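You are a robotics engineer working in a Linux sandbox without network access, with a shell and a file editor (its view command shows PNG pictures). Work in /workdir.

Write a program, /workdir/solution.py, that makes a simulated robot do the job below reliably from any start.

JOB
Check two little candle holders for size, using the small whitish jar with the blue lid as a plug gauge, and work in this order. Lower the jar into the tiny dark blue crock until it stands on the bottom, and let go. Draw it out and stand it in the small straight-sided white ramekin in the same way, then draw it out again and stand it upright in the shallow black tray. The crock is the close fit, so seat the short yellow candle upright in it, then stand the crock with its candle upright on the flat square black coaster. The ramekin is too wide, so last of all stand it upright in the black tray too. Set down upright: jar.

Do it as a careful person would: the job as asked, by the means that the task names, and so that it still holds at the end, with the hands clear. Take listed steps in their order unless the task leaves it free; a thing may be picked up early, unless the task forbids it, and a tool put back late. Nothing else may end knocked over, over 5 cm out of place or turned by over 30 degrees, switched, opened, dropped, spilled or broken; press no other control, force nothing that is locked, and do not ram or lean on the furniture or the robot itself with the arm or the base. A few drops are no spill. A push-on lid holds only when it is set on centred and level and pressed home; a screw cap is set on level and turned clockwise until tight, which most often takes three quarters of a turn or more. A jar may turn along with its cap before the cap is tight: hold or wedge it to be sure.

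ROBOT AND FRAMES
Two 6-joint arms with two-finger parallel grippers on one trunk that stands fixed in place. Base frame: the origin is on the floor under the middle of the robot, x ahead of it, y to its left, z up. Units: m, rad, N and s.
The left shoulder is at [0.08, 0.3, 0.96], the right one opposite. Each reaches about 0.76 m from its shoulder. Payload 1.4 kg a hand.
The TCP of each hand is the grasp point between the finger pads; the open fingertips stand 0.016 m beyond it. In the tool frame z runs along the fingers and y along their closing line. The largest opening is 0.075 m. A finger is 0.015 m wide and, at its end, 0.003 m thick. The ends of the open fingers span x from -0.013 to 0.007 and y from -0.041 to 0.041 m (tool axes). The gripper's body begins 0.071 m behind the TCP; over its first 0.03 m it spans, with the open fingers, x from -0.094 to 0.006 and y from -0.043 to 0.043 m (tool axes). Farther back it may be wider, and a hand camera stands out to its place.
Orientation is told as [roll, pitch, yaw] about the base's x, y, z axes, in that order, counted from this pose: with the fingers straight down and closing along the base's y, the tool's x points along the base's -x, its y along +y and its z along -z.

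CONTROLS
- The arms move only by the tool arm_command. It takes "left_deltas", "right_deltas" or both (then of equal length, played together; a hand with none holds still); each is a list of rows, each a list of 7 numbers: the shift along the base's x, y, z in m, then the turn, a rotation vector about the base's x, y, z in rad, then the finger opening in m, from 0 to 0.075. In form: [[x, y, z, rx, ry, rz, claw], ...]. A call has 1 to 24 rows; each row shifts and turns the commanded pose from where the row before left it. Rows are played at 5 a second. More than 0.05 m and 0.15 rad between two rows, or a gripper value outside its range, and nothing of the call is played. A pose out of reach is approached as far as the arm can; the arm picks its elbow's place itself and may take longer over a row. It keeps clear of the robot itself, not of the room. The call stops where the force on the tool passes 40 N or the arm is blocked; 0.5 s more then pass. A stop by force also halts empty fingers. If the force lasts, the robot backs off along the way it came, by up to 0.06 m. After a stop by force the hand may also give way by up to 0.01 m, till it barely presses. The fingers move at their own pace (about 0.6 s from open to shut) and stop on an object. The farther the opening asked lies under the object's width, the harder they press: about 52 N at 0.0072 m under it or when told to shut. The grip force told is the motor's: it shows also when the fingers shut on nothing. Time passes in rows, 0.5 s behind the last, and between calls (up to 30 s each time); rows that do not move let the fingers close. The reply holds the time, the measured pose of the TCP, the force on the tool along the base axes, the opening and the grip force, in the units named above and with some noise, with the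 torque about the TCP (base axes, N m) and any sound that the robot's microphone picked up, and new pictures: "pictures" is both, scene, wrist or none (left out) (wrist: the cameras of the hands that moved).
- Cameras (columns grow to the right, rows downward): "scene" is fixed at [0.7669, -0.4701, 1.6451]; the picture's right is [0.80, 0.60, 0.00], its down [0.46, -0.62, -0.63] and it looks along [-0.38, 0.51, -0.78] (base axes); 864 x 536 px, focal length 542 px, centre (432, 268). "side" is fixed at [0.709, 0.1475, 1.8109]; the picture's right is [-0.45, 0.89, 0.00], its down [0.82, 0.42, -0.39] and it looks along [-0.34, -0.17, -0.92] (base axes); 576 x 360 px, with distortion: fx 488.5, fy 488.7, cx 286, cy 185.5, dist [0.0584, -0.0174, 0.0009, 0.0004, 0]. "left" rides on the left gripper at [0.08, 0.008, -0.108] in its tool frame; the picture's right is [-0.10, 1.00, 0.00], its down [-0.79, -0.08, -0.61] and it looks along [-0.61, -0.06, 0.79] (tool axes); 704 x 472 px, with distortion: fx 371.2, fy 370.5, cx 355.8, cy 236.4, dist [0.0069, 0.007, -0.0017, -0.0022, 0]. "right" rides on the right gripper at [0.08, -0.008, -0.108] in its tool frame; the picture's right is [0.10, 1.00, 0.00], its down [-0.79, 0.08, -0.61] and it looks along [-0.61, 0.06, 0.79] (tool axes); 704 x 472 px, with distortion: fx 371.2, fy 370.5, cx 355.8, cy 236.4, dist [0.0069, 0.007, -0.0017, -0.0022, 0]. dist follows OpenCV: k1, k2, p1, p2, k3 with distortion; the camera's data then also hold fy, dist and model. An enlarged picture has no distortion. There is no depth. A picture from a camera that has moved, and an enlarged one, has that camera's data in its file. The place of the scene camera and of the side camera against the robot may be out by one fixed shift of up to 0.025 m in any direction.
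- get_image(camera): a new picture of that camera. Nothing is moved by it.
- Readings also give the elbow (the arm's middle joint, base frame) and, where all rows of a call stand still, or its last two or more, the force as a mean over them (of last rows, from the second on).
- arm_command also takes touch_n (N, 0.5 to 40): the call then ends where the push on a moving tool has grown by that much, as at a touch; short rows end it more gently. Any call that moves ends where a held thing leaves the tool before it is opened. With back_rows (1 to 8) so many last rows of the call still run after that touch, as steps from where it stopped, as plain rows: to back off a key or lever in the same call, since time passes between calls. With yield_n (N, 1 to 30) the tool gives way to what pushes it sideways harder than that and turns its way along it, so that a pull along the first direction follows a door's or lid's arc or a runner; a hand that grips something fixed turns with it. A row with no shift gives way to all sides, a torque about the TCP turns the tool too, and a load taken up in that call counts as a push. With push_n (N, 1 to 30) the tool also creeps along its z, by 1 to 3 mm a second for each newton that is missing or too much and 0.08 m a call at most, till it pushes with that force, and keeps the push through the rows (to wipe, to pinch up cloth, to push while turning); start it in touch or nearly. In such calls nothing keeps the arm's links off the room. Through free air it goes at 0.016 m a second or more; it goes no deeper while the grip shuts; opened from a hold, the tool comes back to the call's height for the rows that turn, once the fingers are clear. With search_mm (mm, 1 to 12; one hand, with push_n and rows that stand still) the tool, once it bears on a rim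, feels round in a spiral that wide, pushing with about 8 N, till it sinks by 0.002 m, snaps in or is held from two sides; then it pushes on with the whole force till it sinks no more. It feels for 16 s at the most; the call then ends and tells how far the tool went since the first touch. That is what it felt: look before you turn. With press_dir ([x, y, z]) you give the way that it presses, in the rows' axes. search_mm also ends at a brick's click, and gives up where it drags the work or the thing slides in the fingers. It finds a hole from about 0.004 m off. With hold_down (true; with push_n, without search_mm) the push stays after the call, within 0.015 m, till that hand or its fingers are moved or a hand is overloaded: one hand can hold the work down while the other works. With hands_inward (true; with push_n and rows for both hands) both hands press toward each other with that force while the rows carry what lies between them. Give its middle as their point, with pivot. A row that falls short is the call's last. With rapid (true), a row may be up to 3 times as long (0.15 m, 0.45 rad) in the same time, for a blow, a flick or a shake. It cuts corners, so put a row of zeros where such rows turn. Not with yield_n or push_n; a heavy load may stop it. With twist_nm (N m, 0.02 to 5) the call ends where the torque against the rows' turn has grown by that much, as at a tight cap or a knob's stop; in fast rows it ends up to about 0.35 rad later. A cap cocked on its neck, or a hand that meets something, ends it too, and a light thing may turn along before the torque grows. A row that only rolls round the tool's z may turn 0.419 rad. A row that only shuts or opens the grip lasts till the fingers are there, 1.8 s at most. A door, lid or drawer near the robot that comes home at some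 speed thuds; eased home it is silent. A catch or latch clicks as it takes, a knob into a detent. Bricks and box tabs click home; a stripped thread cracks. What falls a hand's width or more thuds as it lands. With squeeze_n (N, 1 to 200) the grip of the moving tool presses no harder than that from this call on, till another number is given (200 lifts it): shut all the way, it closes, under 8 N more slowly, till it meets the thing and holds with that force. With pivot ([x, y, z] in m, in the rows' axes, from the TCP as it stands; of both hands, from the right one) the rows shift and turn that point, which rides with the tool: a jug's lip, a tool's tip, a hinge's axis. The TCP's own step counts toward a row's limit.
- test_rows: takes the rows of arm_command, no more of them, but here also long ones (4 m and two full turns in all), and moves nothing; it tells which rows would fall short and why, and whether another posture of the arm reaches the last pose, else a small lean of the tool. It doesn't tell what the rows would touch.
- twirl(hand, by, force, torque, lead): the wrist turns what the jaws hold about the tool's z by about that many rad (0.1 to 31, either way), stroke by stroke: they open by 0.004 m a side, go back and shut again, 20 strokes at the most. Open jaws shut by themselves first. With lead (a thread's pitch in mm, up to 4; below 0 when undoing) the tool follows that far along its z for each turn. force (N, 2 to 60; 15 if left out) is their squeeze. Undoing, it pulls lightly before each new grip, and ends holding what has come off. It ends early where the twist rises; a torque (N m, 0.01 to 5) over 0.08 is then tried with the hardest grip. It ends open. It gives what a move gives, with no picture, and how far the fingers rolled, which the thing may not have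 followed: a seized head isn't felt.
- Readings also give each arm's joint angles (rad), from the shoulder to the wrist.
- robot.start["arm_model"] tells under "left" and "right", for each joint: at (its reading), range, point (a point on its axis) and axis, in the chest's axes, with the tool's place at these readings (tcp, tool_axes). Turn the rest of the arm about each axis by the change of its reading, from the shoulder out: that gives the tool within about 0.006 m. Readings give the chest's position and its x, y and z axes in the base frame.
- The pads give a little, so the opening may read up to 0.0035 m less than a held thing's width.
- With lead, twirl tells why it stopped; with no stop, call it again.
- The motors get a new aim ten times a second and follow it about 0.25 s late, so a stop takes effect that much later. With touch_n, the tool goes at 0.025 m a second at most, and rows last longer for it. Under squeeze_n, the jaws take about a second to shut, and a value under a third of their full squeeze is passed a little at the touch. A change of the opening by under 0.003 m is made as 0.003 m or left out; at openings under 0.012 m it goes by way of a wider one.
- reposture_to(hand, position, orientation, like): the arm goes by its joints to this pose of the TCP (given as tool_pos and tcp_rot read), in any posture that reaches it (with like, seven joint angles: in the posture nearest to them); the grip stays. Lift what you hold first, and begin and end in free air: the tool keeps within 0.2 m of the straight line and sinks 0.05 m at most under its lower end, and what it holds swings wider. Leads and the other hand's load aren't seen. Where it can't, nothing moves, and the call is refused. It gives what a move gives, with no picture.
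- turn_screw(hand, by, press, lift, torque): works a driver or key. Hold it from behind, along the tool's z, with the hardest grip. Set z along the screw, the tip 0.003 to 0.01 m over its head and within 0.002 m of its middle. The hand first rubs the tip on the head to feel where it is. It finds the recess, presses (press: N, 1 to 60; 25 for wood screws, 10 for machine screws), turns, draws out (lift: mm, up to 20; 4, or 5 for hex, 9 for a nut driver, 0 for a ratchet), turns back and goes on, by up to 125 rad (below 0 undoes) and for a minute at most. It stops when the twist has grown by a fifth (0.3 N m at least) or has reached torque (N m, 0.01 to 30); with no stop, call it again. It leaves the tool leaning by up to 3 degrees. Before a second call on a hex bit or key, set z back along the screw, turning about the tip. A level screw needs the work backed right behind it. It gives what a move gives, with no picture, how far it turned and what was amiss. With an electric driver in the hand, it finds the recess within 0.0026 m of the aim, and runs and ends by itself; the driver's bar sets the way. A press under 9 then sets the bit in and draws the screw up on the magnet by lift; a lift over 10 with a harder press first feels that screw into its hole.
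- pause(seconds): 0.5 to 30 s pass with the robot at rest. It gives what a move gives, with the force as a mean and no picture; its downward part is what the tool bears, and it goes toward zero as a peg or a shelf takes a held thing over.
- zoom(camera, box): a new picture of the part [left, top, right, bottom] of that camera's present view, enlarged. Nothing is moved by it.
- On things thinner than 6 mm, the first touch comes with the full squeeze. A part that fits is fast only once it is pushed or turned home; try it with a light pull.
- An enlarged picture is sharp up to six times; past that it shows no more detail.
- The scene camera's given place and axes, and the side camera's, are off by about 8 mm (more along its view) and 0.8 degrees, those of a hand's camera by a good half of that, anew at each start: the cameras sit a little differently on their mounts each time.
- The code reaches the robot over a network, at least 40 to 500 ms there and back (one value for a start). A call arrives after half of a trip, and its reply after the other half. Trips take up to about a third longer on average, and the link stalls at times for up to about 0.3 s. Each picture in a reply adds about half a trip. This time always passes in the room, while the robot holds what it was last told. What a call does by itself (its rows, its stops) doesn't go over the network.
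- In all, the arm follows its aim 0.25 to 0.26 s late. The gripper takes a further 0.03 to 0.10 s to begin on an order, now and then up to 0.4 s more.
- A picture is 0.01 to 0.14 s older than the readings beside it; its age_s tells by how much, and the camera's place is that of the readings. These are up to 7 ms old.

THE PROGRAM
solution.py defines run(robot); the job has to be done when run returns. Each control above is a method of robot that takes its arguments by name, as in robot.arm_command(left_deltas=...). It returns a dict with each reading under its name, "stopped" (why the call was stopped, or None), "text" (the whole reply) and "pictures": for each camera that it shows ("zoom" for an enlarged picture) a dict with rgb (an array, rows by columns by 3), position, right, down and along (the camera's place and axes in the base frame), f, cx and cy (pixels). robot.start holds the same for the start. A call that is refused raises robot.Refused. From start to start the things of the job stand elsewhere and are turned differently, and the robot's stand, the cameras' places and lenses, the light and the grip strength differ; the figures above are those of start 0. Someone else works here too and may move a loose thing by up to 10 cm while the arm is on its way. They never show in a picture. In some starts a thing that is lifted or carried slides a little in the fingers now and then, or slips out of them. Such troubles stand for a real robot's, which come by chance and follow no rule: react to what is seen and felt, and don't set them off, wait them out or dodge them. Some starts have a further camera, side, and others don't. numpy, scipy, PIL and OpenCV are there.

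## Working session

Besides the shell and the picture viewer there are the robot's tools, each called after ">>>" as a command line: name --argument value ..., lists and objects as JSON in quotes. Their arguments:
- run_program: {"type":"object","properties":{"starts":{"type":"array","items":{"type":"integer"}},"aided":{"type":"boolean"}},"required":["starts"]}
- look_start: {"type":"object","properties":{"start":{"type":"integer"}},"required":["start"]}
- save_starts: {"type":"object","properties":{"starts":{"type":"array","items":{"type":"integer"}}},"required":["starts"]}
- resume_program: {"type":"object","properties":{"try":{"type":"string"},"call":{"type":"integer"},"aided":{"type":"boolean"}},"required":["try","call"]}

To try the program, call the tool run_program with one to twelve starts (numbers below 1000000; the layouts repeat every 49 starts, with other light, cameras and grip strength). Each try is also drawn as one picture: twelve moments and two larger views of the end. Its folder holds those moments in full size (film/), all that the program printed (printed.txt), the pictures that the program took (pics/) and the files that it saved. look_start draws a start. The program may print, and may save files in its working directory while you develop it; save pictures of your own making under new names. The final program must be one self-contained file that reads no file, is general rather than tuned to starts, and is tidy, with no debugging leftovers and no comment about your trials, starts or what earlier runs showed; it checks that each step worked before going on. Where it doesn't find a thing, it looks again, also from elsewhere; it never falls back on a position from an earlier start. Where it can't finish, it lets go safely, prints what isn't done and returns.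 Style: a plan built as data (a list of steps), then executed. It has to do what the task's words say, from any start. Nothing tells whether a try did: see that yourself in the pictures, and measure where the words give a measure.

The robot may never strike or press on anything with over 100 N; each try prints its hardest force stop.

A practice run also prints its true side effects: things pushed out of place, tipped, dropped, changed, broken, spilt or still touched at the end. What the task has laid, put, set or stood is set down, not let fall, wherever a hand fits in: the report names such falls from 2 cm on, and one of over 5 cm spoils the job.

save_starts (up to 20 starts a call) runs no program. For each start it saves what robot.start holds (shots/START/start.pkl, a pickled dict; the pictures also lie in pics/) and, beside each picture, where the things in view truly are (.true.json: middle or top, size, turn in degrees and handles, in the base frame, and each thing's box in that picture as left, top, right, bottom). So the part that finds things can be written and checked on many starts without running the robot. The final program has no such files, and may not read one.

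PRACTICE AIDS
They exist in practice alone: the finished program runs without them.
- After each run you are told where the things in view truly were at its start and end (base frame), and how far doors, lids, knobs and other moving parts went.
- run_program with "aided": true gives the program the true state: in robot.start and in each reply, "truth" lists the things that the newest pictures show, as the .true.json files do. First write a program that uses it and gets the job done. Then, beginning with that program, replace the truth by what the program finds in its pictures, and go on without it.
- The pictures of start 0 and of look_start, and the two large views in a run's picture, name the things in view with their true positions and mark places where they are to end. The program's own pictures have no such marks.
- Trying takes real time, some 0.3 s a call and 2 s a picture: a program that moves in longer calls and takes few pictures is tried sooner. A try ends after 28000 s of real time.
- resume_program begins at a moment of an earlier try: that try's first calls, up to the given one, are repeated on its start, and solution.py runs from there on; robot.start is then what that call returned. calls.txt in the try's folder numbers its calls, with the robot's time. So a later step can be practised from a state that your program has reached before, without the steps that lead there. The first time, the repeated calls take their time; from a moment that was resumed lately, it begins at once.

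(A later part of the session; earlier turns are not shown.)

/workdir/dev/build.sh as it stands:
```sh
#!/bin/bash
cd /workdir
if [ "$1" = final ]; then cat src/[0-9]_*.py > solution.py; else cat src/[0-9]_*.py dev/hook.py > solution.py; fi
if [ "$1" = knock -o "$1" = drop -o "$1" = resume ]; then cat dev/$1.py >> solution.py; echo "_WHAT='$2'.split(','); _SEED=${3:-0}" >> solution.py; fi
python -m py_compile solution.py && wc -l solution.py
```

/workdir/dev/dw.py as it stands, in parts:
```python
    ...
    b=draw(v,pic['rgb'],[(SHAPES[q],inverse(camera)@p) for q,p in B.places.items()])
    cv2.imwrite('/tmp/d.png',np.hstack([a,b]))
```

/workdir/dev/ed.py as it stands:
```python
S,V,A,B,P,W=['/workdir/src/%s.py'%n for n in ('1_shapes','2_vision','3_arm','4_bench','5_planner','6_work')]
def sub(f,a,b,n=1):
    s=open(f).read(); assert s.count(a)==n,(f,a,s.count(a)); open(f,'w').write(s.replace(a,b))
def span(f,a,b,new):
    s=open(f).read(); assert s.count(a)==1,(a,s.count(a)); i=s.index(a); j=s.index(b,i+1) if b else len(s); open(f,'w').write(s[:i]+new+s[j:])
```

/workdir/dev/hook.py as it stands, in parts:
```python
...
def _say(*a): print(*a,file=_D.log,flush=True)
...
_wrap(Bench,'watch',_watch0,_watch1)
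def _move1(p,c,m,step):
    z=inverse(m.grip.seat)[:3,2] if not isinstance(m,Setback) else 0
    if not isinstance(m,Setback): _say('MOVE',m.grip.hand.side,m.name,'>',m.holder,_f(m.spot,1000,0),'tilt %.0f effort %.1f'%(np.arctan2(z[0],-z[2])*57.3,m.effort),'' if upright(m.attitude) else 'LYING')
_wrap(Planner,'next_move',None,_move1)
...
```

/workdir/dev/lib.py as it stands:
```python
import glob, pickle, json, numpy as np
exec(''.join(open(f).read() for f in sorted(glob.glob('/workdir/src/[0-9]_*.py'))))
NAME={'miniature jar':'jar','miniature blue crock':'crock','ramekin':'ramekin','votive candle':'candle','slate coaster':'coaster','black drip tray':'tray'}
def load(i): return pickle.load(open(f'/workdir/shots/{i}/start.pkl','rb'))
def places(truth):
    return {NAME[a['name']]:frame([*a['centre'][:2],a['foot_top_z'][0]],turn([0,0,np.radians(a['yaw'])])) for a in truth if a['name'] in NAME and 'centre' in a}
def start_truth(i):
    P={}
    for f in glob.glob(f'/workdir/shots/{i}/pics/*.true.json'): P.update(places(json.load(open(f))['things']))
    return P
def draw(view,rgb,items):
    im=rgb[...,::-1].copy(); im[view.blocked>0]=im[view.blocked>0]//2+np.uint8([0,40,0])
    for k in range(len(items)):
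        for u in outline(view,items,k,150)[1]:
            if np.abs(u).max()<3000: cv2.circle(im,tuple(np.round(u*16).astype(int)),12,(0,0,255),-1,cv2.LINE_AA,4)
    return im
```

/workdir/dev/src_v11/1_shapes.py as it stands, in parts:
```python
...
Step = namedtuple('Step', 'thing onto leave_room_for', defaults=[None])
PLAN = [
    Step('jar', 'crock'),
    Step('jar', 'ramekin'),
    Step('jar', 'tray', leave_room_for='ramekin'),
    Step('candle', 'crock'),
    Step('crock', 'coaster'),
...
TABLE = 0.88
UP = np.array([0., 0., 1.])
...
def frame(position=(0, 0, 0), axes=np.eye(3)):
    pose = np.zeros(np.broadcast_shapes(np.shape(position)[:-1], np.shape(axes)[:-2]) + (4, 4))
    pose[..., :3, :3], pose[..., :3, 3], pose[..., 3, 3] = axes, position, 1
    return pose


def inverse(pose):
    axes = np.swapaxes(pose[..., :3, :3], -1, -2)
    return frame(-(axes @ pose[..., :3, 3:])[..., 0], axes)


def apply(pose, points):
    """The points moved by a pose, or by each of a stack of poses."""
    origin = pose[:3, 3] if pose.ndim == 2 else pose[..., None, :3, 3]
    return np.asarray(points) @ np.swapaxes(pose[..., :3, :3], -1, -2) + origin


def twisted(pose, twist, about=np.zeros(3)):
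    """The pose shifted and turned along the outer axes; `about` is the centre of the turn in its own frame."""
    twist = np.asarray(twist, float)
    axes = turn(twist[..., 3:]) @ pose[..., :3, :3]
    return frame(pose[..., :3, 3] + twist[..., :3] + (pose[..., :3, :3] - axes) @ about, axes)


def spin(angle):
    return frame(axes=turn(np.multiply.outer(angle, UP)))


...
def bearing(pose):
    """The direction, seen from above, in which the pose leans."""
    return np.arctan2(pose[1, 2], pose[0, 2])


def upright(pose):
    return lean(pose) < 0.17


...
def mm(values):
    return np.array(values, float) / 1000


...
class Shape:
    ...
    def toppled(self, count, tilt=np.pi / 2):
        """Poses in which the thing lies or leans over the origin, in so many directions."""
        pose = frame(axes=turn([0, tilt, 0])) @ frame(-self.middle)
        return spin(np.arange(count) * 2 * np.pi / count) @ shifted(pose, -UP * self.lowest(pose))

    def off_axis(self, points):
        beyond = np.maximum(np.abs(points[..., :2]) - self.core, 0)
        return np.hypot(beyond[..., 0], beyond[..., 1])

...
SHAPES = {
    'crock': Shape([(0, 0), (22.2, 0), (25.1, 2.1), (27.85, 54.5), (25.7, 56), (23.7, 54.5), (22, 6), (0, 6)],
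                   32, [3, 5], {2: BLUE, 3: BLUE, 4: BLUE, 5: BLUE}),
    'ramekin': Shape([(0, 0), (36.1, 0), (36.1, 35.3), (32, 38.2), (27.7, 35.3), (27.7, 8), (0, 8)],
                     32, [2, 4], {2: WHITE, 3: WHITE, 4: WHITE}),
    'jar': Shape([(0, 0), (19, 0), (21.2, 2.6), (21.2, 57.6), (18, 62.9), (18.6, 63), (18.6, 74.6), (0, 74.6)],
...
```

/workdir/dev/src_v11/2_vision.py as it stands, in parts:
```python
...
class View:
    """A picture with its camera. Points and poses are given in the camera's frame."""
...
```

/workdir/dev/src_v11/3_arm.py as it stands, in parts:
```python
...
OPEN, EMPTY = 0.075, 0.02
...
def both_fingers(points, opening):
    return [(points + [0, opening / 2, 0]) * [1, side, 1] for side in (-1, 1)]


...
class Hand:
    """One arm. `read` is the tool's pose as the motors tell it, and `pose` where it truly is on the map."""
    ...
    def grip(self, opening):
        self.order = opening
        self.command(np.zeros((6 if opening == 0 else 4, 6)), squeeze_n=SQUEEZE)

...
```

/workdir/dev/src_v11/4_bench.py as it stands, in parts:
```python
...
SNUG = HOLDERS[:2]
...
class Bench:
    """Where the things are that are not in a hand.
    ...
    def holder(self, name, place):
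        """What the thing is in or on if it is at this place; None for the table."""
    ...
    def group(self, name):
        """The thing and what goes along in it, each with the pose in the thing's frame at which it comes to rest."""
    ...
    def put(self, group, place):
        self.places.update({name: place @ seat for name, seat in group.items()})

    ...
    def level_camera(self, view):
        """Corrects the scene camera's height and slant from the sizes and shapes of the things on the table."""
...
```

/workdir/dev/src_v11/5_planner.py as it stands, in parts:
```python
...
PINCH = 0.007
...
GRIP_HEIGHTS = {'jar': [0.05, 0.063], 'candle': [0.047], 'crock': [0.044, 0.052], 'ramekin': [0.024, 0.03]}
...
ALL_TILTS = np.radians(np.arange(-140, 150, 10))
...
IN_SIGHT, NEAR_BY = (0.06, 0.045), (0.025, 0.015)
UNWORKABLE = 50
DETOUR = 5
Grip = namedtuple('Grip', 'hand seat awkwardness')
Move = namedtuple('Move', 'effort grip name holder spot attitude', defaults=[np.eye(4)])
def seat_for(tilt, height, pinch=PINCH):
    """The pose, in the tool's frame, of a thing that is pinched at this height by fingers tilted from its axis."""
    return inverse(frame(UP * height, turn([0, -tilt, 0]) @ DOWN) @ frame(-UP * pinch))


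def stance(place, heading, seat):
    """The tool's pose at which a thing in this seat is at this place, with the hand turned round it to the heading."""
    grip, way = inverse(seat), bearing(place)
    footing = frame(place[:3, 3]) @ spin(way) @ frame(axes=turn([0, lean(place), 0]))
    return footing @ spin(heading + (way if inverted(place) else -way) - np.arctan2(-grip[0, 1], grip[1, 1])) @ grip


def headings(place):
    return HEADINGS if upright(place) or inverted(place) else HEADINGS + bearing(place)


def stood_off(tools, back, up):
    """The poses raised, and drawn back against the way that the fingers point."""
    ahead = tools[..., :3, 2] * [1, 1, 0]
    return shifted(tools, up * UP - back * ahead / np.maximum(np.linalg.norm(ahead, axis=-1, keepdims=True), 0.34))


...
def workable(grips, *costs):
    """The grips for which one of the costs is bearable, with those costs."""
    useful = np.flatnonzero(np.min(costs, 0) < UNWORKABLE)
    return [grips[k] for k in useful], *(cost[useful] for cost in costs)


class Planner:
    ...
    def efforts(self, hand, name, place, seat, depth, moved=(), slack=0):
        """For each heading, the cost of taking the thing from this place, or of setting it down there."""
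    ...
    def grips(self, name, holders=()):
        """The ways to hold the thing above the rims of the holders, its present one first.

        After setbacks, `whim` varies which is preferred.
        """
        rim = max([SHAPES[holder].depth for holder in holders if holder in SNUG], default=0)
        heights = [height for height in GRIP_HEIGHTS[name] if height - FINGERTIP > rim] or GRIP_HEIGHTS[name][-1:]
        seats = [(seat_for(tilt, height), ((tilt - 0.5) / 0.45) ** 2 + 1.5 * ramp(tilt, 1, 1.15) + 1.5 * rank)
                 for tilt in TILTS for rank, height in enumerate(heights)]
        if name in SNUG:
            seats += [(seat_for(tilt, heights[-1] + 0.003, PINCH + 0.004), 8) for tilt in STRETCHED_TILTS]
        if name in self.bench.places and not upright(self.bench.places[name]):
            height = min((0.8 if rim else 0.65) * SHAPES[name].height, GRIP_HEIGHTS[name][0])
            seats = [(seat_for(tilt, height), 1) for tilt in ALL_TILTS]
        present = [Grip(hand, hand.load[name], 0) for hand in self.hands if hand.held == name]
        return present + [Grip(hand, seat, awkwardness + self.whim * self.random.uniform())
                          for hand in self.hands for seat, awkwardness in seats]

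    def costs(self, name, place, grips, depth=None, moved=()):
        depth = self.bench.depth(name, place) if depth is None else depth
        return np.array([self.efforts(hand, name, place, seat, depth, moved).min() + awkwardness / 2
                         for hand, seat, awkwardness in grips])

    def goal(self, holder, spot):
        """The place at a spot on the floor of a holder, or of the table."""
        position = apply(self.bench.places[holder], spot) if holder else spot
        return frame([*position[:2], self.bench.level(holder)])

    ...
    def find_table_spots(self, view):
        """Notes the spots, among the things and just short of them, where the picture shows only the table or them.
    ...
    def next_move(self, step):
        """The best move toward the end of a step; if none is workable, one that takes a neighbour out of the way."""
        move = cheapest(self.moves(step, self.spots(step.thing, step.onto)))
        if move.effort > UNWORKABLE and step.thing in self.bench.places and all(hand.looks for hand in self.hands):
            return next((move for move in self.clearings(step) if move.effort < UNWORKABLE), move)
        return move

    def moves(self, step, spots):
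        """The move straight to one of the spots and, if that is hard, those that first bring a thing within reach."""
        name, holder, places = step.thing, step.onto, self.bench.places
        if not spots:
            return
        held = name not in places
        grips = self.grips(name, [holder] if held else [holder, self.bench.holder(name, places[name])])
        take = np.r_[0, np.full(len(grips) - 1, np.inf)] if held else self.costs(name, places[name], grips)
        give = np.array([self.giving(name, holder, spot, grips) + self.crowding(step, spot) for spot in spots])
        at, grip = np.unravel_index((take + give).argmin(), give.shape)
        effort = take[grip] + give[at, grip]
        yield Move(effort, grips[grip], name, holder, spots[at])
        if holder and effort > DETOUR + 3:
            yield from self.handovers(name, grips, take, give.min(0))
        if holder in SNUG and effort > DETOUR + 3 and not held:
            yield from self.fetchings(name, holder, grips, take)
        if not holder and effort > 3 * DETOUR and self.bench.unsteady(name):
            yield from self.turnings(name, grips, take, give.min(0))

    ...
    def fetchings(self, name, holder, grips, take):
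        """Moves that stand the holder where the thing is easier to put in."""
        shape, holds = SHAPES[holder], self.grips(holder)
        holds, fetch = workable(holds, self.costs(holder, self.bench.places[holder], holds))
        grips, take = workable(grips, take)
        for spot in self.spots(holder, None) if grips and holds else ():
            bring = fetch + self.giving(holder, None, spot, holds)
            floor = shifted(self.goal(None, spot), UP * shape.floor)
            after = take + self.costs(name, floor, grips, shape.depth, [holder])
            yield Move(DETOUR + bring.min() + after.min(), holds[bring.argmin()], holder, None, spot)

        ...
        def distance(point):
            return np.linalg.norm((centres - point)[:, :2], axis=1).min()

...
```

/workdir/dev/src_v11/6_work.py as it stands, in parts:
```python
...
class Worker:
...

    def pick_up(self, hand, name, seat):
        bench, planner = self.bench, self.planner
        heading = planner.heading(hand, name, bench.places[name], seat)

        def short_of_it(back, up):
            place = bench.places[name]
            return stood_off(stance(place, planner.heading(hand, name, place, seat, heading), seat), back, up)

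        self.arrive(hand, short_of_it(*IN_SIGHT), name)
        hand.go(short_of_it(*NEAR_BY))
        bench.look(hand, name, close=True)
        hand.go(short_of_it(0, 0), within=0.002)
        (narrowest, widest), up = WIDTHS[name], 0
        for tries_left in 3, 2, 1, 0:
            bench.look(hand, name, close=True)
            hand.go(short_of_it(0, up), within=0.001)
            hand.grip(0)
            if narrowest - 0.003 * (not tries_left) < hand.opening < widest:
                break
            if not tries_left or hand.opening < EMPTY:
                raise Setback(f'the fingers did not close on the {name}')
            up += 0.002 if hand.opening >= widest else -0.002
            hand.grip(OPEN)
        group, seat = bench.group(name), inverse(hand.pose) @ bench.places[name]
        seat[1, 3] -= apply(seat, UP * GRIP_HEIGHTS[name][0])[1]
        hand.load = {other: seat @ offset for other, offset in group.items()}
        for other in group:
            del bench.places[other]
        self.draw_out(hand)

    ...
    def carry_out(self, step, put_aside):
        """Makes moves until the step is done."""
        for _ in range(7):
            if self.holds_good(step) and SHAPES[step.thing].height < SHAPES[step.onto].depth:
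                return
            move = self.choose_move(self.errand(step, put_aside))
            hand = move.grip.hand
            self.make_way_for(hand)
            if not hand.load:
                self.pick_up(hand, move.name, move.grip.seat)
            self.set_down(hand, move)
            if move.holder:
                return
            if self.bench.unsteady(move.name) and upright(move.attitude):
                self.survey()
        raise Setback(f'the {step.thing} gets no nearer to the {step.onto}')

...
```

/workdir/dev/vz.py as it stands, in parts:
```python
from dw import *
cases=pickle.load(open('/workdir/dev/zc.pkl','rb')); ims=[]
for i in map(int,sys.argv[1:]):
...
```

```bash
cd /workdir; python - <<'E'
import sys; sys.path.insert(0,'/workdir/dev')
from ed import *
sub(P,"Grip = namedtuple('Grip', 'hand seat awkwardness')","Grip = namedtuple('Grip', 'hand seat awkwardness skew', defaults=[0])")
sub(P,'''def headings(place):''','''def squared(place, grip):
    """Where a thing is once the fingers have closed on it; closing askew, they turn it square."""
    return twisted(place, [0, 0, 0, 0, 0, grip.skew], apply(inverse(grip.seat), UP * PINCH))


def headings(place):''')
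sub(P,'''        rim = max([SHAPES[holder].depth for holder in holders if holder in SNUG], default=0)
        heights =''','''        rim = max([SHAPES[holder].depth for holder in holders if holder in SNUG], default=0)
        if name in self.bench.places and not upright(self.bench.places[name]):
            return self.toppled_grips(name, rim)
        heights =''')
sub(P,'''        if name in self.bench.places and not upright(self.bench.places[name]):
            height = min((0.8 if rim else 0.65) * SHAPES[name].height, GRIP_HEIGHTS[name][0])
            seats = [(seat_for(tilt, height), 1) for tilt in ALL_TILTS]
''','')
span(P,"    def costs(self, name, place, grips","    def goal(self",'''    def toppled_grips(self, name, rim):
        """The ways in which a toppled thing can be taken; if it lies flat, they include its ends and askew ones."""
        shape = SHAPES[name]
        ways = [(min((0.8 if rim else 0.65) * shape.height, GRIP_HEIGHTS[name][0]), 1, 0)]
        if not rim and abs(self.bench.places[name][2, 2]) < 0.2:
            ways += [(share * shape.height, 10 + 5 * abs(side), side * 25 * (OPEN / 2 - shape.rim))
                     for share in (0.3, 0.7) for side in (-1, 0, 1)]
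        grips = [Grip(hand, seat_for(tilt, height), awkwardness + self.whim * self.random.uniform(), skew)
                 for hand in self.hands for tilt in ALL_TILTS for height, awkwardness, skew in ways]
        return workable(grips, self.taking(name, grips))[0]

    def costs(self, name, place, grips, depth=None, moved=()):
        depth = self.bench.depth(name, place) if depth is None else depth
        return np.array([self.efforts(hand, name, place, seat, depth, moved).min() + awkwardness / 2
                         for hand, seat, awkwardness, _ in grips])

    def taking(self, name, grips):
        """For each grip, the cost of picking the thing up."""
        return np.array([self.costs(name, squared(self.bench.places[name], grip), [grip])[0] for grip in grips])

''')
sub(P,'''        if not spots:
            return
        held = name not in places
        grips = self.grips(name, [holder] if held else [holder, self.bench.holder(name, places[name])])
        take = np.r_[0, np.full(len(grips) - 1, np.inf)] if held else self.costs(name, places[name], grips)
''','''        held = name not in places
        grips = self.grips(name, [holder] if held else [holder, self.bench.holder(name, places[name])])
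        if not spots or not grips:
            return
        take = np.r_[0, np.full(len(grips) - 1, np.inf)] if held else self.taking(name, grips)
''')
sub(P,"workable(holds, self.costs(holder, self.bench.places[holder], holds))","workable(holds, self.taking(holder, holds))")
sub(W,'''    def pick_up(self, hand, name, seat):
        bench, planner = self.bench, self.planner
        heading = planner.heading(hand, name, bench.places[name], seat)

        def short_of_it(back, up):
            place = bench.places[name]
''','''    def pick_up(self, name, grip):
        bench, planner, hand, seat = self.bench, self.planner, grip.hand, grip.seat
        heading = planner.heading(hand, name, squared(bench.places[name], grip), seat)

        def short_of_it(back, up):
            place = squared(bench.places[name], grip)
''')
sub(W,"inverse(hand.pose) @ bench.places[name]\n","inverse(hand.pose) @ squared(bench.places[name], grip)\n")
sub(W,"self.pick_up(hand, move.name, move.grip.seat)","self.pick_up(move.name, move.grip)")
s=open('/workdir/dev/hook.py').read()
s=s.replace("def _move1(p,c,m,step):\n","def _move1(p,c,m,step):\n    if m.grip is None: return _say('MOVE none')\n").replace("'' if upright(m.attitude) else 'LYING')","'' if upright(m.attitude) else 'LYING','skew %.2f h %.0f'%(m.grip.skew,apply(inverse(m.grip.seat),UP*PINCH)[2]*1000))")
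open('/workdir/dev/hook.py','w').write(s)
E
cat dev/ed.py; grep -n "def goal" -B3 src/5_planner.py; cat dev/drop.py
cat > dev/ly4.py <<'E'
from lib import *
import types,time,sys
i=29
rb=types.SimpleNamespace(start=load(i)); H=[Hand(rb,h) for h in ('left','right')]; B=Bench(rb,H); v=View(rb.start['pictures']['scene']); B.places=start_truth(i); B.level_camera(v); pl=Planner(B,H); pl.find_table_spots(v)
for h in H: h.looks=1
INNER=mm([(6,0,16),(-6,0,16),(6,0,3),(-18,0,3),(6,0,-12),(-31,0,-12),(6,0,-30),(-46,0,-30)])
rng=np.random.default_rng(int(sys.argv[1]))
for k in range(24):
    name=['jar','candle','crock'][k%3]; B.places=start_truth(i); B.refuted={name:[]}
    while True:
        p=frame([rng.uniform(.58,.70),rng.uniform(-.15,.3),TABLE])@spin(rng.uniform(0,7))@SHAPES[name].toppled(1)[0]
        if min(SHAPES[o].distance(apply(inverse(q),apply(p,SHAPES[name].grid.reshape(-1,3)))).min() for o,q in B.places.items() if o!=name)>0.003: break
    B.places[name]=p; t=time.time(); m=pl.next_move(Step(name,None)); t=time.time()-t; o=''
    if m.grip and m.name==name:
        q=squared(p,m.grip); tool=stance(q,pl.heading(m.grip.hand,name,q,m.grip.seat),m.grip.seat); tools=np.array([stood_off(tool,*o) for o in ((0,0),(.012,.008),NEAR_BY)])
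        o='skew %.2f h %.0f gap %.1f'%(m.grip.skew,apply(inverse(m.grip.seat),UP*PINCH)[2]*1000,1000*SHAPES[name].distance(apply(inverse(p)@tools,np.concatenate(both_fingers(INNER,OPEN)))).min())
    print(name,np.round(apply(p,SHAPES[name].middle)[:2],2),'%4.0f'%np.degrees(bearing(p)),m.name,'%.0f'%m.effort,'' if upright(m.attitude) else 'LYING',o,'%.0fs'%t,flush=True)
E
cd dev; export OMP_NUM_THREADS=1; time (timeout 550 python ly4.py 0 > /tmp/a0.txt 2>&1 & timeout 550 python ly4.py 1 > /tmp/a1.txt 2>&1; wait); cat /tmp/a0.txt /tmp/a1.txt
```

```text
S,V,A,B,P,W=['/workdir/src/%s.py'%n for n in ('1_shapes','2_vision','3_arm','4_bench','5_planner','6_work')]
def sub(f,a,b,n=1):
    s=open(f).read(); assert s.count(a)==n,(f,a,s.count(a)); open(f,'w').write(s.replace(a,b))
def span(f,a,b,new):
    s=open(f).read(); assert s.count(a)==1,(a,s.count(a)); i=s.index(a); j=s.index(b,i+1) if b else len(s); open(f,'w').write(s[:i]+new+s[j:])
154-        """For each grip, the cost of picking the thing up."""
155-        return np.array([self.costs(name, squared(self.bench.places[name], grip), [grip])[0] for grip in grips])
156-
157:    def goal(self, holder, spot):


# ======== development: open the fingers during a carry, to practise finding and standing up a fallen thing
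_cmd=Hand.command
def _command(h,rows,**o):
    st=_D.drop; rng=st['rng']
    if h.load and h.held==st['what'] and not st['done'] and len(rows)>=20 and h.laden:
        st['carry']+=1
        if st['carry']>=st['at']:
            k=int(rng.integers(3,17)); rows=np.array(rows)[:k+2]; w=h.opening+0.006
            d=[[*map(float,r),0.0 if i<k else w] for i,r in enumerate(rows)]
            h.take_readings(h.robot.arm_command(**{h.side+'_deltas':d})); st['done']=1
            _say('DROP',h.held,'row',k,_f((h.pose@h.load[h.held])[:3,3],1000,0))
            return _cmd(h,np.zeros((5,6)))
    return _cmd(h,rows,**o)
Hand.command=_command
_co=Worker.carry_out
def _carry(s,step,put_aside):
    st=_D.drop
    if st['done']==1:
        st['done']=2
        if all(t.get('tilt',0)<8 for t in _D.truth.values()) and st['tries']<4: st.update(done=0,tries=st['tries']+1); _say('UPRIGHT, again')
    _co(s,step,put_aside)
    if st['done']: _say('RECOVERED'); raise SystemExit
Worker.carry_out=_carry
_run2=run
def run(robot):
    rng=np.random.default_rng(int(abs(robot.start['left_tool_pos'][0])*1e6)+_SEED)
    _D.drop=dict(rng=rng,what=_WHAT[rng.integers(len(_WHAT))],done=0,carry=0,tries=0); _D.drop['at']=rng.choice([1,1,2,2,3]) if _D.drop['what']=='jar' else 1
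    try: _run2(robot)
    except SystemExit: print('recovered')
jar [ 0.66 -0.03]   16 crock 1   3s
candle [0.6  0.24] -143 jar 0   5s
crock [0.62 0.04]   11 crock 202  skew 0.00 h 36 gap 9.0 12s
jar [0.59 0.15] -100 jar 21  skew -0.41 h 52 gap 7.3 9s
candle [0.64 0.25]   15 ramekin 3   8s
crock [0.62 0.11]  129 ramekin 7   7s
jar [ 0.69 -0.05] -110 jar 26  skew -0.41 h 52 gap 9.2 1s
candle [0.61 0.24]   23 jar 0   5s
crock [ 0.68 -0.05]   21 crock 219  skew 0.24 h 17 gap 6.0 2s
jar [ 0.63 -0.06]   36 crock 1   6s
candle [0.6  0.27]  146 candle 20  skew 0.44 h 35 gap 9.4 10s
crock [0.59 0.13]   12 jar 1   2s
jar [0.63 0.28] -160 jar 4  skew 0.00 h 48 gap 16.3 2s
candle [ 0.69 -0.1 ]  -68 None inf   1s
crock [0.69 0.29]    6 ramekin 3   12s
jar [0.68 0.29]   24 ramekin 1   10s
candle [0.6  0.29]   -3 jar 0   11s
crock [0.68 0.07]   93 ramekin 4   3s
jar [0.68 0.27]  107 jar 22  skew 0.41 h 52 gap 9.2 2s
candle [ 0.65 -0.03]   97 crock 2   3s
crock [ 0.69 -0.05]   50 crock 208  skew 0.00 h 36 gap 8.8 4s
jar [0.61 0.11] -138 jar 8  skew 0.00 h 48 gap 15.7 2s
candle [0.68 0.1 ]  116 crock 2   5s
crock [0.7  0.02] -138 None inf   1s
jar [0.64 0.28]   58 ramekin 1   8s
candle [ 0.6  -0.03]  -59 candle 211  skew 0.00 h 32 gap 16.9 4s
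crock [0.61 0.07]   33 jar 2   15s
jar [0.58 0.09] -176 jar 4  skew 0.00 h 48 gap 16.3 3s
candle [ 0.65 -0.03]  -23 crock 2   2s
crock [0.64 0.08]  -58 ramekin 4   6s
jar [0.6  0.22]  -86 ramekin 1   14s
candle [ 0.67 -0.06]  -38 crock 1   3s
crock [0.68 0.24] -171 jar 0   12s
jar [0.61 0.14]  -37 ramekin 4   7s
candle [ 0.7  -0.08] -167 candle 7  skew 0.00 h 32 gap 17.5 1s
crock [0.69 0.04] -124 None inf   1s
jar [0.58 0.15]    9 ramekin 3   14s
candle [0.68 0.25]  -95 ramekin 4   5s
crock [0.6  0.02]  127 crock 3  skew 0.00 h 36 gap 9.7 2s
jar [ 0.58 -0.03]  169 jar 4  skew 0.00 h 48 gap 16.3 3s
candle [0.62 0.09]   79 crock 2   3s
crock [ 0.7  -0.04]  103 None inf   1s
jar [ 0.59 -0.03]  -54 candle 1   8s
candle [ 0.59 -0.06]  114 candle 8  skew 0.00 h 32 gap 17.3 2s
crock [ 0.62 -0.01] -129 crock 18  skew 0.24 h 39 gap 6.1 4s
jar [ 0.68 -0.09]  -66 None inf   1s
candle [0.6  0.03]   93 crock 2   1s
crock [0.68 0.03]   31 crock 222  skew -0.24 h 17 gap 6.4 1s
real	2m8.170s
user	4m9.242s
sys	0m0.143s
```

```bash
cd /workdir; cat > dev/ly5.py <<'E'
from lib import *
import types,time,sys
part=int(sys.argv[1]); OLD=len(sys.argv)>2 and sys.argv[2]=='old'
if OLD:
    _tg=Planner.toppled_grips; Planner.toppled_grips=lambda s,n,r:[g for g in _tg(s,n,r) if g.awkwardness<5]
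for i in range(part,40,2):
  rb=types.SimpleNamespace(start=load(i)); H=[Hand(rb,h) for h in ('left','right')]; B=Bench(rb,H); v=View(rb.start['pictures']['scene']); B.places=start_truth(i); B.level_camera(v); pl=Planner(B,H); pl.find_table_spots(v)
  for h in H: h.looks=1
  rng=np.random.default_rng(i); B.places=start_truth(i); states=[]
  for step in PLAN[:5]:
    for k in range(4):
        m=pl.next_move(step); g=pl.goal(m.holder,m.spot); states.append((dict(B.places),m.name,g)); B.put(B.group(m.name),g)
        if m.holder: break
  for k,(P,name,g) in enumerate(states):
    if name=='ramekin': continue
    B.places=dict(P); B.refuted={name:[]}; grp=B.group(name)
    for _ in range(200):
        u=rng.uniform()**1.5; c=P[name][:3,3]*(1-u)+g[:3,3]*u+rng.normal(size=3)*.03; c[2]=TABLE
        p=frame(c)@spin(rng.uniform(0,7))@SHAPES[name].toppled(1)[0]
        if min(SHAPES[o].off_axis(apply(inverse(q),apply(p,SHAPES[name].grid.reshape(-1,3)))).min()-SHAPES[o].rim for o,q in B.places.items() if o not in grp)>0.001: break
    else: continue
    B.put(grp,p); t=time.time(); o=[]; ok=False; start=dict(B.places)
    for r in range(6):
        m=pl.next_move(Step(name,None))
        o.append('%s:%.0f%s%s'%(m.name,m.effort,'' if upright(m.attitude) else 'L','s' if m.grip and m.grip.skew else ''))
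        if m.effort>UNWORKABLE: break
        B.put(B.group(m.name),pl.goal(None,m.spot)@m.attitude)
        if upright(B.places[name]): ok=True; break
    if not ok: pickle.dump((i,start,name,pl.table_spots,dict(B.places)),open('/tmp/ly_%d_%d.pkl'%(i,k),'wb'))
    print('OK ' if ok else 'BAD',i,k,name,np.round(apply(p,SHAPES[name].middle)[:2],2),'%4.0f'%np.degrees(bearing(p)),*o,'%.0fs'%(time.time()-t),flush=True)
E
cd dev; export OMP_NUM_THREADS=1; rm -f /tmp/ly_*; (python ly5.py 0 > /tmp/a0.txt 2>&1 & python ly5.py 1 > /tmp/a1.txt 2>&1; wait); cat /tmp/a0.txt /tmp/a1.txt > /tmp/ly_new.txt; grep -c OK /tmp/ly_new.txt; grep -v OK /tmp/ly_new.txt
```

```text
Still running in the background as job /tmp/bash_jobs.1000/1443f1bc6ce5 (pid 14708).
```

```bash
cat /tmp/a0.txt /tmp/a1.txt > /tmp/ly_new.txt; grep -c OK /tmp/ly_new.txt; grep -v OK /tmp/ly_new.txt; tail -n1 /tmp/a0.txt /tmp/a1.txt
```

```text
77
BAD 2 1 jar [ 0.64 -0.06]   42 ramekin:1 jar:231 6s
BAD 2 3 candle [ 0.46 -0.28]    4 candle:141 13s
BAD 4 1 jar [ 0.62 -0.02] -116 ramekin:15 crock:3 None:inf 5s
BAD 4 4 crock [ 0.7  -0.26]    8 crock:207 6s
BAD 6 0 jar [0.51 0.  ]  -19 ramekin:2 jar:207 44s
BAD 6 1 jar [ 0.59 -0.07]   49 crock:0 jar:229 18s
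BAD 8 0 jar [ 0.5  -0.04]  -11 candle:1 jar:148 66s
BAD 8 3 jar [0.53 0.17]   39 ramekin:1 jar:112s 55s
BAD 8 4 candle [ 0.66 -0.09]   21 crock:1 candle:205 12s
BAD 8 5 crock [ 0.71 -0.18]  111 None:inf 1s
BAD 10 0 jar [ 0.46 -0.02]   24 candle:0 jar:111s 84s
BAD 10 1 jar [0.59 0.04]  -28 ramekin:11 candle:0 crock:1 jar:202 30s
BAD 10 3 candle [ 0.55 -0.  ]  -52 crock:1 ramekin:0 candle:202 45s
BAD 10 4 crock [ 0.58 -0.07]  -26 crock:203 26s
BAD 12 3 candle [ 0.61 -0.18]   26 crock:2 candle:206 35s
BAD 12 4 crock [ 0.66 -0.13]    7 crock:202 10s
BAD 14 4 crock [ 0.63 -0.09]   37 crock:205 8s
BAD 16 1 jar [ 0.57 -0.06]  -51 crock:0 jar:204 13s
BAD 16 2 jar [0.59 0.11]   36 ramekin:3 jar:211 6s
BAD 16 3 candle [ 0.44 -0.26]   30 candle:129s 18s
BAD 16 4 crock [ 0.54 -0.1 ]   11 crock:204 18s
BAD 18 0 jar [0.46 0.11]   29 jar:88s 35s
BAD 18 2 jar [0.51 0.21]    9 jar:135s 16s
BAD 20 1 jar [ 0.66 -0.05]  -78 crock:1 candle:1 ramekin:1 None:inf 8s
BAD 20 2 jar [0.55 0.11]   33 ramekin:2 jar:164s 29s
BAD 24 2 jar [0.54 0.17]    7 ramekin:1 jar:165s 30s
BAD 24 3 candle [ 0.58 -0.1 ]   86 crock:1 candle:208 19s
BAD 24 4 crock [ 0.66 -0.09]   81 crock:214 5s
BAD 26 0 jar [0.49 0.1 ]  -34 jar:165s 5s
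BAD 26 1 jar [ 0.62 -0.12]  102 crock:2 jar:221s 3s
BAD 26 2 jar [0.68 0.1 ]  -73 ramekin:1 jar:226s 2s
BAD 28 0 jar [0.5  0.16]   26 ramekin:0 jar:124 39s
BAD 28 1 jar [0.53 0.03]   34 crock:1 jar:219s 5s
BAD 28 4 crock [ 0.69 -0.05]  -78 None:inf 1s
BAD 30 3 candle [ 0.48 -0.14]   61 candle:83s 27s
BAD 32 3 candle [0.45 0.25]  -60 candle:117 29s
BAD 32 4 crock [0.6  0.34]   17 crock:251 13s
BAD 1 0 jar [ 0.54 -0.06]   11 candle:0 ramekin:3 jar:202 46s
BAD 1 1 jar [ 0.64 -0.09]   29 ramekin:2 crock:1 jar:212 13s
BAD 1 2 jar [0.51 0.06]  -23 jar:162 21s
BAD 1 3 candle [ 0.55 -0.13]  -31 ramekin:1 crock:1 candle:172s 71s
BAD 3 1 jar [ 0.56 -0.16]   46 candle:0 crock:1 jar:185 50s
BAD 3 2 jar [0.64 0.24]  -76 ramekin:0 jar:218s 17s
BAD 5 1 jar [ 0.56 -0.09]   24 ramekin:0 candle:0 crock:1 jar:213 33s
BAD 5 2 jar [0.58 0.  ]  -39 ramekin:0 jar:203 10s
BAD 5 3 candle [ 0.56 -0.21]   14 crock:1 candle:206 25s
BAD 7 1 jar [0.56 0.  ]   37 crock:1 ramekin:2 jar:202 40s
BAD 9 2 jar [0.58 0.2 ]   39 ramekin:0 jar:217 19s
BAD 9 3 candle [ 0.55 -0.08]   22 crock:1 candle:209 20s
BAD 9 4 crock [ 0.46 -0.07]  -30 crock:96s 55s
BAD 11 0 jar [ 0.59 -0.05]   59 ramekin:0 crock:1 jar:204 36s
BAD 11 2 jar [0.56 0.16]   52 ramekin:0 jar:111s 68s
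BAD 11 4 crock [ 0.65 -0.1 ]   87 crock:220s 4s
BAD 13 0 jar [0.51 0.09]   31 crock:1 jar:113s 58s
BAD 13 4 crock [ 0.65 -0.  ]   15 crock:203 8s
BAD 15 1 jar [0.59 0.05]    7 ramekin:0 crock:0 jar:204 26s
BAD 15 3 candle [ 0.55 -0.14]   10 crock:1 candle:202 18s
BAD 15 4 crock [ 0.52 -0.15]  -12 crock:145s 21s
BAD 17 0 jar [0.48 0.02]    6 ramekin:1 jar:146 66s
BAD 17 1 jar [ 0.59 -0.08]  -26 ramekin:4 crock:2 jar:205 25s
BAD 17 2 jar [0.59 0.08]  -14 ramekin:1 jar:202 23s
BAD 19 0 crock [ 0.7  -0.03]  125 None:inf 1s
BAD 19 1 jar [0.62 0.08]  -48 ramekin:6 candle:1 crock:0 jar:203 28s
BAD 19 3 jar [0.64 0.2 ]   61 ramekin:4 None:inf 5s
BAD 21 0 jar [ 0.47 -0.1 ]  -18 jar:113s 23s
BAD 21 2 jar [0.59 0.15]  -33 ramekin:0 jar:202 25s
BAD 21 4 crock [ 0.62 -0.26]  -31 crock:206 11s
BAD 23 1 jar [0.52 0.09]  -61 candle:0 jar:166s 6s
BAD 23 4 crock [0.57 0.05]  -38 ramekin:0 crock:219s 25s
==> /tmp/a0.txt <==
BAD 32 4 crock [0.6  0.34]   17 crock:251 13s

==> /tmp/a1.txt <==
BAD 23 4 crock [0.57 0.05]  -38 ramekin:0 crock:219s 25s
```

```bash
kill -- -$(cat /tmp/bash_jobs.1000/1443f1bc6ce5/pid); cd /workdir; python - <<'E'
import sys; sys.path.insert(0,'/workdir/dev')
from ed import *
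span(P,"    def toppled_grips(self","    def costs(self",'''    def toppled_grips(self, name, rim):
        """The ways to hold a toppled thing; if it lies flat, they include those that reach it by an end or askew."""
        shape = SHAPES[name]

        def all_round(height, awkwardness, skew=0):
            return [Grip(hand, seat_for(tilt, height), awkwardness + self.whim * self.random.uniform(), skew)
                    for hand in self.hands for tilt in ALL_TILTS]

        grips = all_round(min((0.8 if rim else 0.65) * shape.height, GRIP_HEIGHTS[name][0]), 1)
        if not rim and abs(self.bench.places[name][2, 2]) < 0.2 and self.taking(name, grips).min() > 2 * DETOUR:
            others = [grip for share in (0.3, 0.7) for side in (-1, 0, 1)
                      for grip in all_round(share * shape.height, 10 + 5 * abs(side), side * 25 * (OPEN / 2 - shape.rim))]
            grips += workable(others, self.taking(name, others))[0]
        return grips

''')
sub(P,'''        held = name not in places
        grips = self.grips(name, [holder] if held else [holder, self.bench.holder(name, places[name])])
        if not spots or not grips:
            return
''','''        if not spots:
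            return
        held = name not in places
        grips = self.grips(name, [holder] if held else [holder, self.bench.holder(name, places[name])])
''')
E
cd dev; export OMP_NUM_THREADS=1; rm -f /tmp/ly_*; (python ly5.py 0 > /tmp/a0.txt 2>&1 & python ly5.py 1 > /tmp/a1.txt 2>&1; wait); cat /tmp/a0.txt /tmp/a1.txt > /tmp/ly_new.txt; grep -c OK /tmp/ly_new.txt; grep -v OK /tmp/ly_new.txt
```

```text
Still running in the background as job /tmp/bash_jobs.1000/aa34bb958887 (pid 15078).
```

```bash
sleep 300; cat /tmp/a0.txt /tmp/a1.txt > /tmp/ly_new.txt; grep -c OK /tmp/ly_new.txt; grep -v OK /tmp/ly_new.txt; tail -qn1 /tmp/a0.txt /tmp/a1.txt; cat /tmp/bash_jobs.1000/aa34bb958887/rc
```

```text
161
BAD 4 1 jar [ 0.62 -0.02] -116 ramekin:15 crock:3 jar:59 46s
BAD 8 5 crock [ 0.71 -0.18]  111 crock:72 20s
BAD 20 1 jar [ 0.66 -0.05]  -78 crock:1 candle:1 ramekin:1 jar:74 46s
BAD 26 2 jar [0.68 0.1 ]  -73 ramekin:1 jar:163Ls 8s
BAD 28 4 crock [ 0.69 -0.05]  -78 crock:129 16s
BAD 34 0 crock [0.71 0.01] -166 jar:1 ramekin:1 crock:68 44s
BAD 19 0 crock [ 0.7  -0.03]  125 crock:81 18s
BAD 19 3 jar [0.64 0.2 ]   61 ramekin:4 jar:148 37s
BAD 25 2 jar [0.59 0.12]  -62 ramekin:4 crock:1 jar:87L 48s
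BAD 27 2 jar [0.69 0.18]  -17 ramekin:1 jar:88L 19s
OK  34 4 candle [0.51 0.01] -133 candle:6 6s
OK  31 3 candle [ 0.44 -0.09]   22 candle:16L candle:4 30scat: /tmp/bash_jobs.1000/aa34bb958887/rc: No such file or directory
```

```bash
for i in $(seq 50); do [ -f /tmp/bash_jobs.1000/aa34bb958887/rc ] && break; sleep 10; done; cat /tmp/a0.txt /tmp/a1.txt > /tmp/ly_new.txt; grep -c OK /tmp/ly_new.txt; grep -c BAD /tmp/ly_new.txt; grep OK /tmp/ly_new.txt | grep -E '[0-9L]s .*s$' | cut -c1-100
cd /workdir; cat > dev/ly6.py <<'E'
from lib import *
import types,sys
im=[]
for f in sorted(glob.glob('/tmp/ly_*_*.pkl')):
    i,start,name,spots,end=pickle.load(open(f,'rb')); a=np.full((400,300,3),255,np.uint8)
    px=lambda p:np.int32(np.c_[(p[:,0]-.35)*600,(0.42-p[:,1])*600])
    for q in px(np.array(spots)): cv2.circle(a,tuple(map(int,q)),1,(0,160,0),-1)
    for n,p in end.items(): cv2.polylines(a,[cv2.convexHull(px(apply(p,SHAPES[n].grid.reshape(-1,3))))],True,(0,0,255) if n==name else (0,0,0)); cv2.putText(a,n[:3],tuple(map(int,px(p[None,:3,3])[0])),0,.35,(255,0,0))
    cv2.putText(a,f[8:-4],(3,15),0,.5,0); a[:,-1]=0; im.append(a)
while len(im)%5: im.append(im[0]*0)
cv2.imwrite('/tmp/d.png',np.vstack([np.hstack(im[k:k+5]) for k in range(0,len(im),5)]))
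E
cd dev; python ly6.py
```

```text
193
10
OK  0 0 jar [ 0.56 -0.26]  -67 jar:23s 19s
OK  2 2 jar [ 0.62 -0.04] -153 ramekin:1 jar:20s 21s
OK  4 2 jar [0.65 0.11]  172 jar:21s 21s
OK  4 3 candle [ 0.62 -0.13]  123 candle:18s 21s
OK  8 2 jar [ 0.65 -0.07] -168 jar:24s 18s
OK  10 2 jar [0.58 0.16] -130 jar:23s 25s
OK  12 2 jar [0.62 0.17]   75 jar:23s 32s
OK  14 3 candle [0.62 0.02]   97 candle:22s 17s
OK  16 0 jar [ 0.49 -0.08] -111 jar:22s 20s
OK  20 3 candle [ 0.65 -0.12]  -81 candle:28s 13s
OK  22 1 jar [ 0.65 -0.12] -133 jar:19s 23s
OK  22 4 crock [ 0.63 -0.14]  -83 crock:20s 34s
OK  24 1 jar [0.65 0.  ] -119 crock:2 jar:18s 37s
OK  26 1 jar [ 0.62 -0.12]  102 jar:38Ls jar:4 5s
OK  28 1 jar [0.53 0.03]   34 jar:39Ls jar:8 19s
OK  30 1 jar [ 0.66 -0.04] -177 jar:31s 21s
OK  32 1 jar [0.53 0.42]  164 jar:21s 13s
OK  34 1 jar [ 0.6  -0.01]  115 jar:25s 13s
OK  38 1 jar [ 0.67 -0.05] -144 jar:20s 15s
OK  1 1 jar [ 0.64 -0.09]   29 jar:33Ls jar:4 20s
OK  3 2 jar [0.64 0.24]  -76 jar:31Ls jar:3 28s
OK  9 0 jar [ 0.52 -0.01]  175 jar:39Ls jar:3 21s
OK  9 1 jar [0.54 0.03]  157 crock:0 jar:23s 36s
OK  11 4 crock [ 0.65 -0.1 ]   87 crock:33Ls crock:3 41s
OK  13 1 jar [0.56 0.15]  -98 jar:20s 19s
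OK  17 1 jar [ 0.59 -0.08]  -26 jar:36Ls jar:4 26s
OK  23 1 jar [0.52 0.09]  -61 jar:35Ls jar:3 16s
OK  23 2 jar [0.56 0.24] -170 jar:23s 15s
OK  25 1 jar [ 0.6  -0.03]   91 jar:29s 19s
OK  29 1 jar [0.7  0.25]  -55 jar:39Ls jar:4 17s
OK  29 2 jar [0.65 0.26]   73 jar:35Ls jar:4 18s
OK  33 2 jar [0.51 0.15]    6 jar:30Ls jar:3 31s
OK  37 2 jar [0.49 0.17]  178 jar:20s 22s
```

View /tmp/d.png

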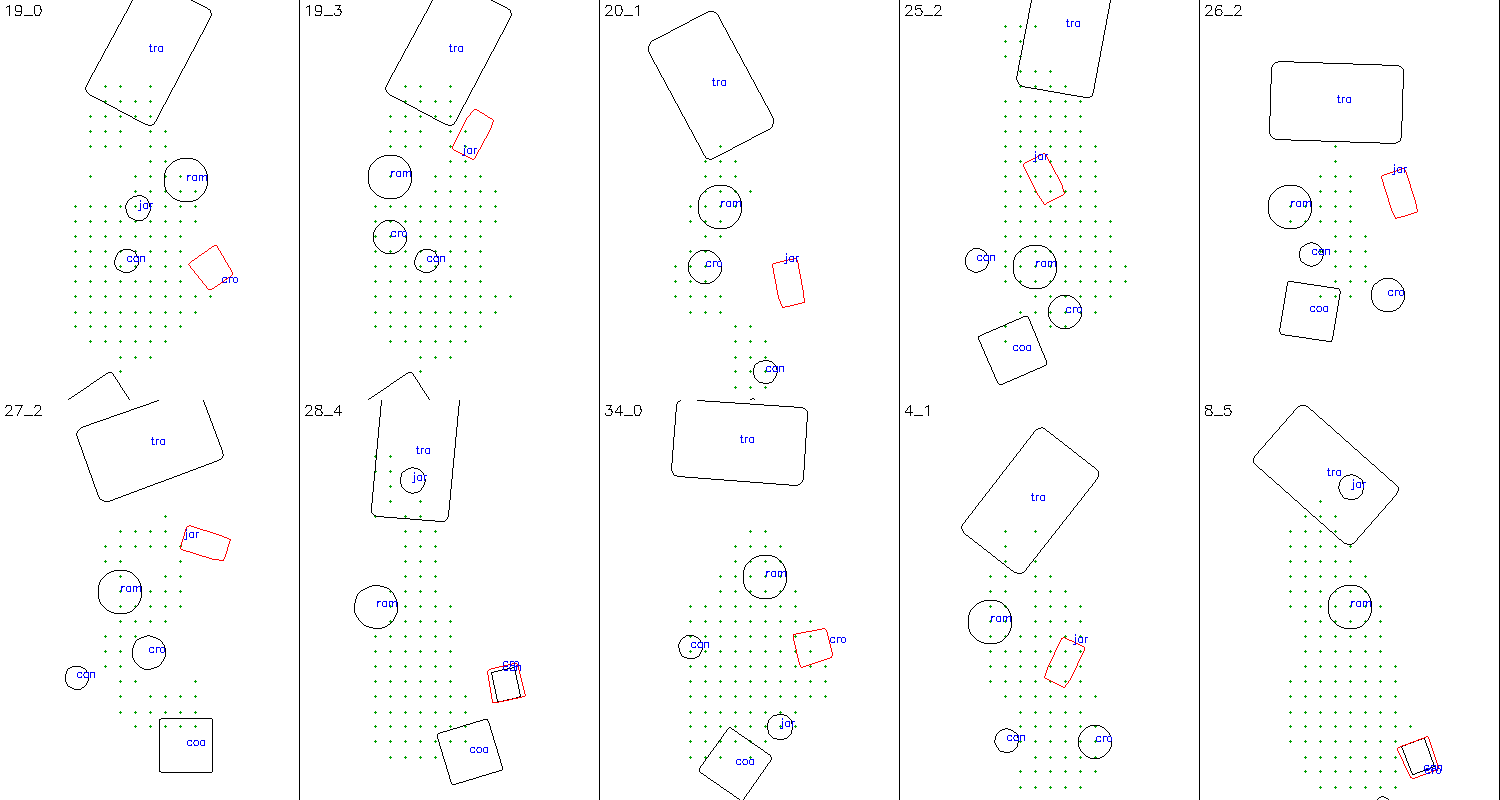

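```bash
cd /workdir; awk 'length>120{print FILENAME": "FNR}' src/*.py; python - <<'E'
import sys; sys.path.insert(0,'/workdir/dev')
from ed import *
sub(P,'''            others = [grip for share in (0.3, 0.7) for side in (-1, 0, 1)
                      for grip in all_round(share * shape.height, 10 + 5 * abs(side), side * 25 * (OPEN / 2 - shape.rim))]
''','''            skew = 25 * (OPEN / 2 - shape.rim)
            others = [grip for share in (0.3, 0.7) for side in (-1, 0, 1)
                      for grip in all_round(share * shape.height, 10 + 5 * abs(side), side * skew)]
''')
E
dev/build.sh resume 043_start127,5,0; sed -n 30,39p runs/043_start127/calls.txt
```

```text
src/5_planner.py: 148
1897 solution.py
30 80.1 s arm_command
31 81.2 s arm_command
32 86.4 s arm_command
33 88.5 s arm_command
34 90.8 s arm_command
35 96.8 s arm_command
36 100.9 s arm_command
37 101.3 s get_image
38 106.8 s zoom
39 142.7 s arm_command
```

>>> resume_program --try "043_start127" --call 36 --aided true

```text
start 127: the program ran to its end; ended at 393 s after 110 calls; force stops 0; side effects: none; picture: runs/044_start127/film.png
truly, at the start (base frame, m): miniature jar middle [0.576, 0.178, 0.917], turned -64.0 degrees; blue pot top [0.655, 0.039, 0.886], turned -52.0 degrees; ramekin top [0.671, 0.174, 0.888], turned -50.0 degrees; black drip tray middle [0.573, 0.453, 0.892], turned 69.0 degrees; votive candle middle [0.499, -0.118, 0.905], turned 176.0 degrees; miniature blue crock middle [0.655, 0.039, 0.908], turned -52.0 degrees; slate coaster middle [0.631, -0.141, 0.884], turned 129.0 degrees; ramekin middle [0.671, 0.174, 0.897], turned -50.0 degrees; canning table middle drawer middle [0.656, 0.5, 0.743], slid to 0.0 (shut 0.0, open 0.36); canning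 table right drawer middle [0.656, -0.093, 0.743], slid to 0.0 (shut 0.0, open 0.36); juice glass middle [0.81, -0.2, 0.925], turned -90.0 degrees
truly, at the end (base frame, m): miniature jar middle [0.655, 0.038, 0.923], turned 171.0 degrees; blue pot top [0.654, 0.039, 0.886], turned -52.0 degrees; ramekin top [0.674, 0.176, 0.888], turned -53.0 degrees; black drip tray middle [0.573, 0.453, 0.892], turned 69.0 degrees; votive candle middle [0.499, -0.118, 0.905], turned 176.0 degrees; miniature blue crock middle [0.654, 0.039, 0.908], turned -52.0 degrees; slate coaster middle [0.631, -0.141, 0.884], turned 129.0 degrees; ramekin middle [0.674, 0.176, 0.897], turned -53.0 degrees; masa dough ball middle [0.812, 0.116, 0.902]; dough plate middle [0.81, 0.115, 0.892], turned -90.0 degrees; canning table right drawer middle [0.656, -0.093, 0.743], slid to 0.0 (shut 0.0, open 0.36); juice glass middle [0.81, -0.2, 0.925], turned -90.0 degrees; citrus press middle [0.93, -0.06, 0.984], turned -90.0 degrees; tortilla press middle [0.911, 0.3, 0.907], turned -90.0 degrees
truly, parts that move: canning table middle drawer slides from 0 (shut) to 360 (open) mm: 0 at the start, 0 to 0 on the way, 0 at the end; canning table right drawer slides from 0 (shut) to 360 (open) mm: 0 at the start, 0 to 0 on the way, 0 at the end; citrus press lever turns from 0 (shut) to 85 (open) degrees: 0 at the start, 0 to 0 on the way, 0 at the end
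recovered
```

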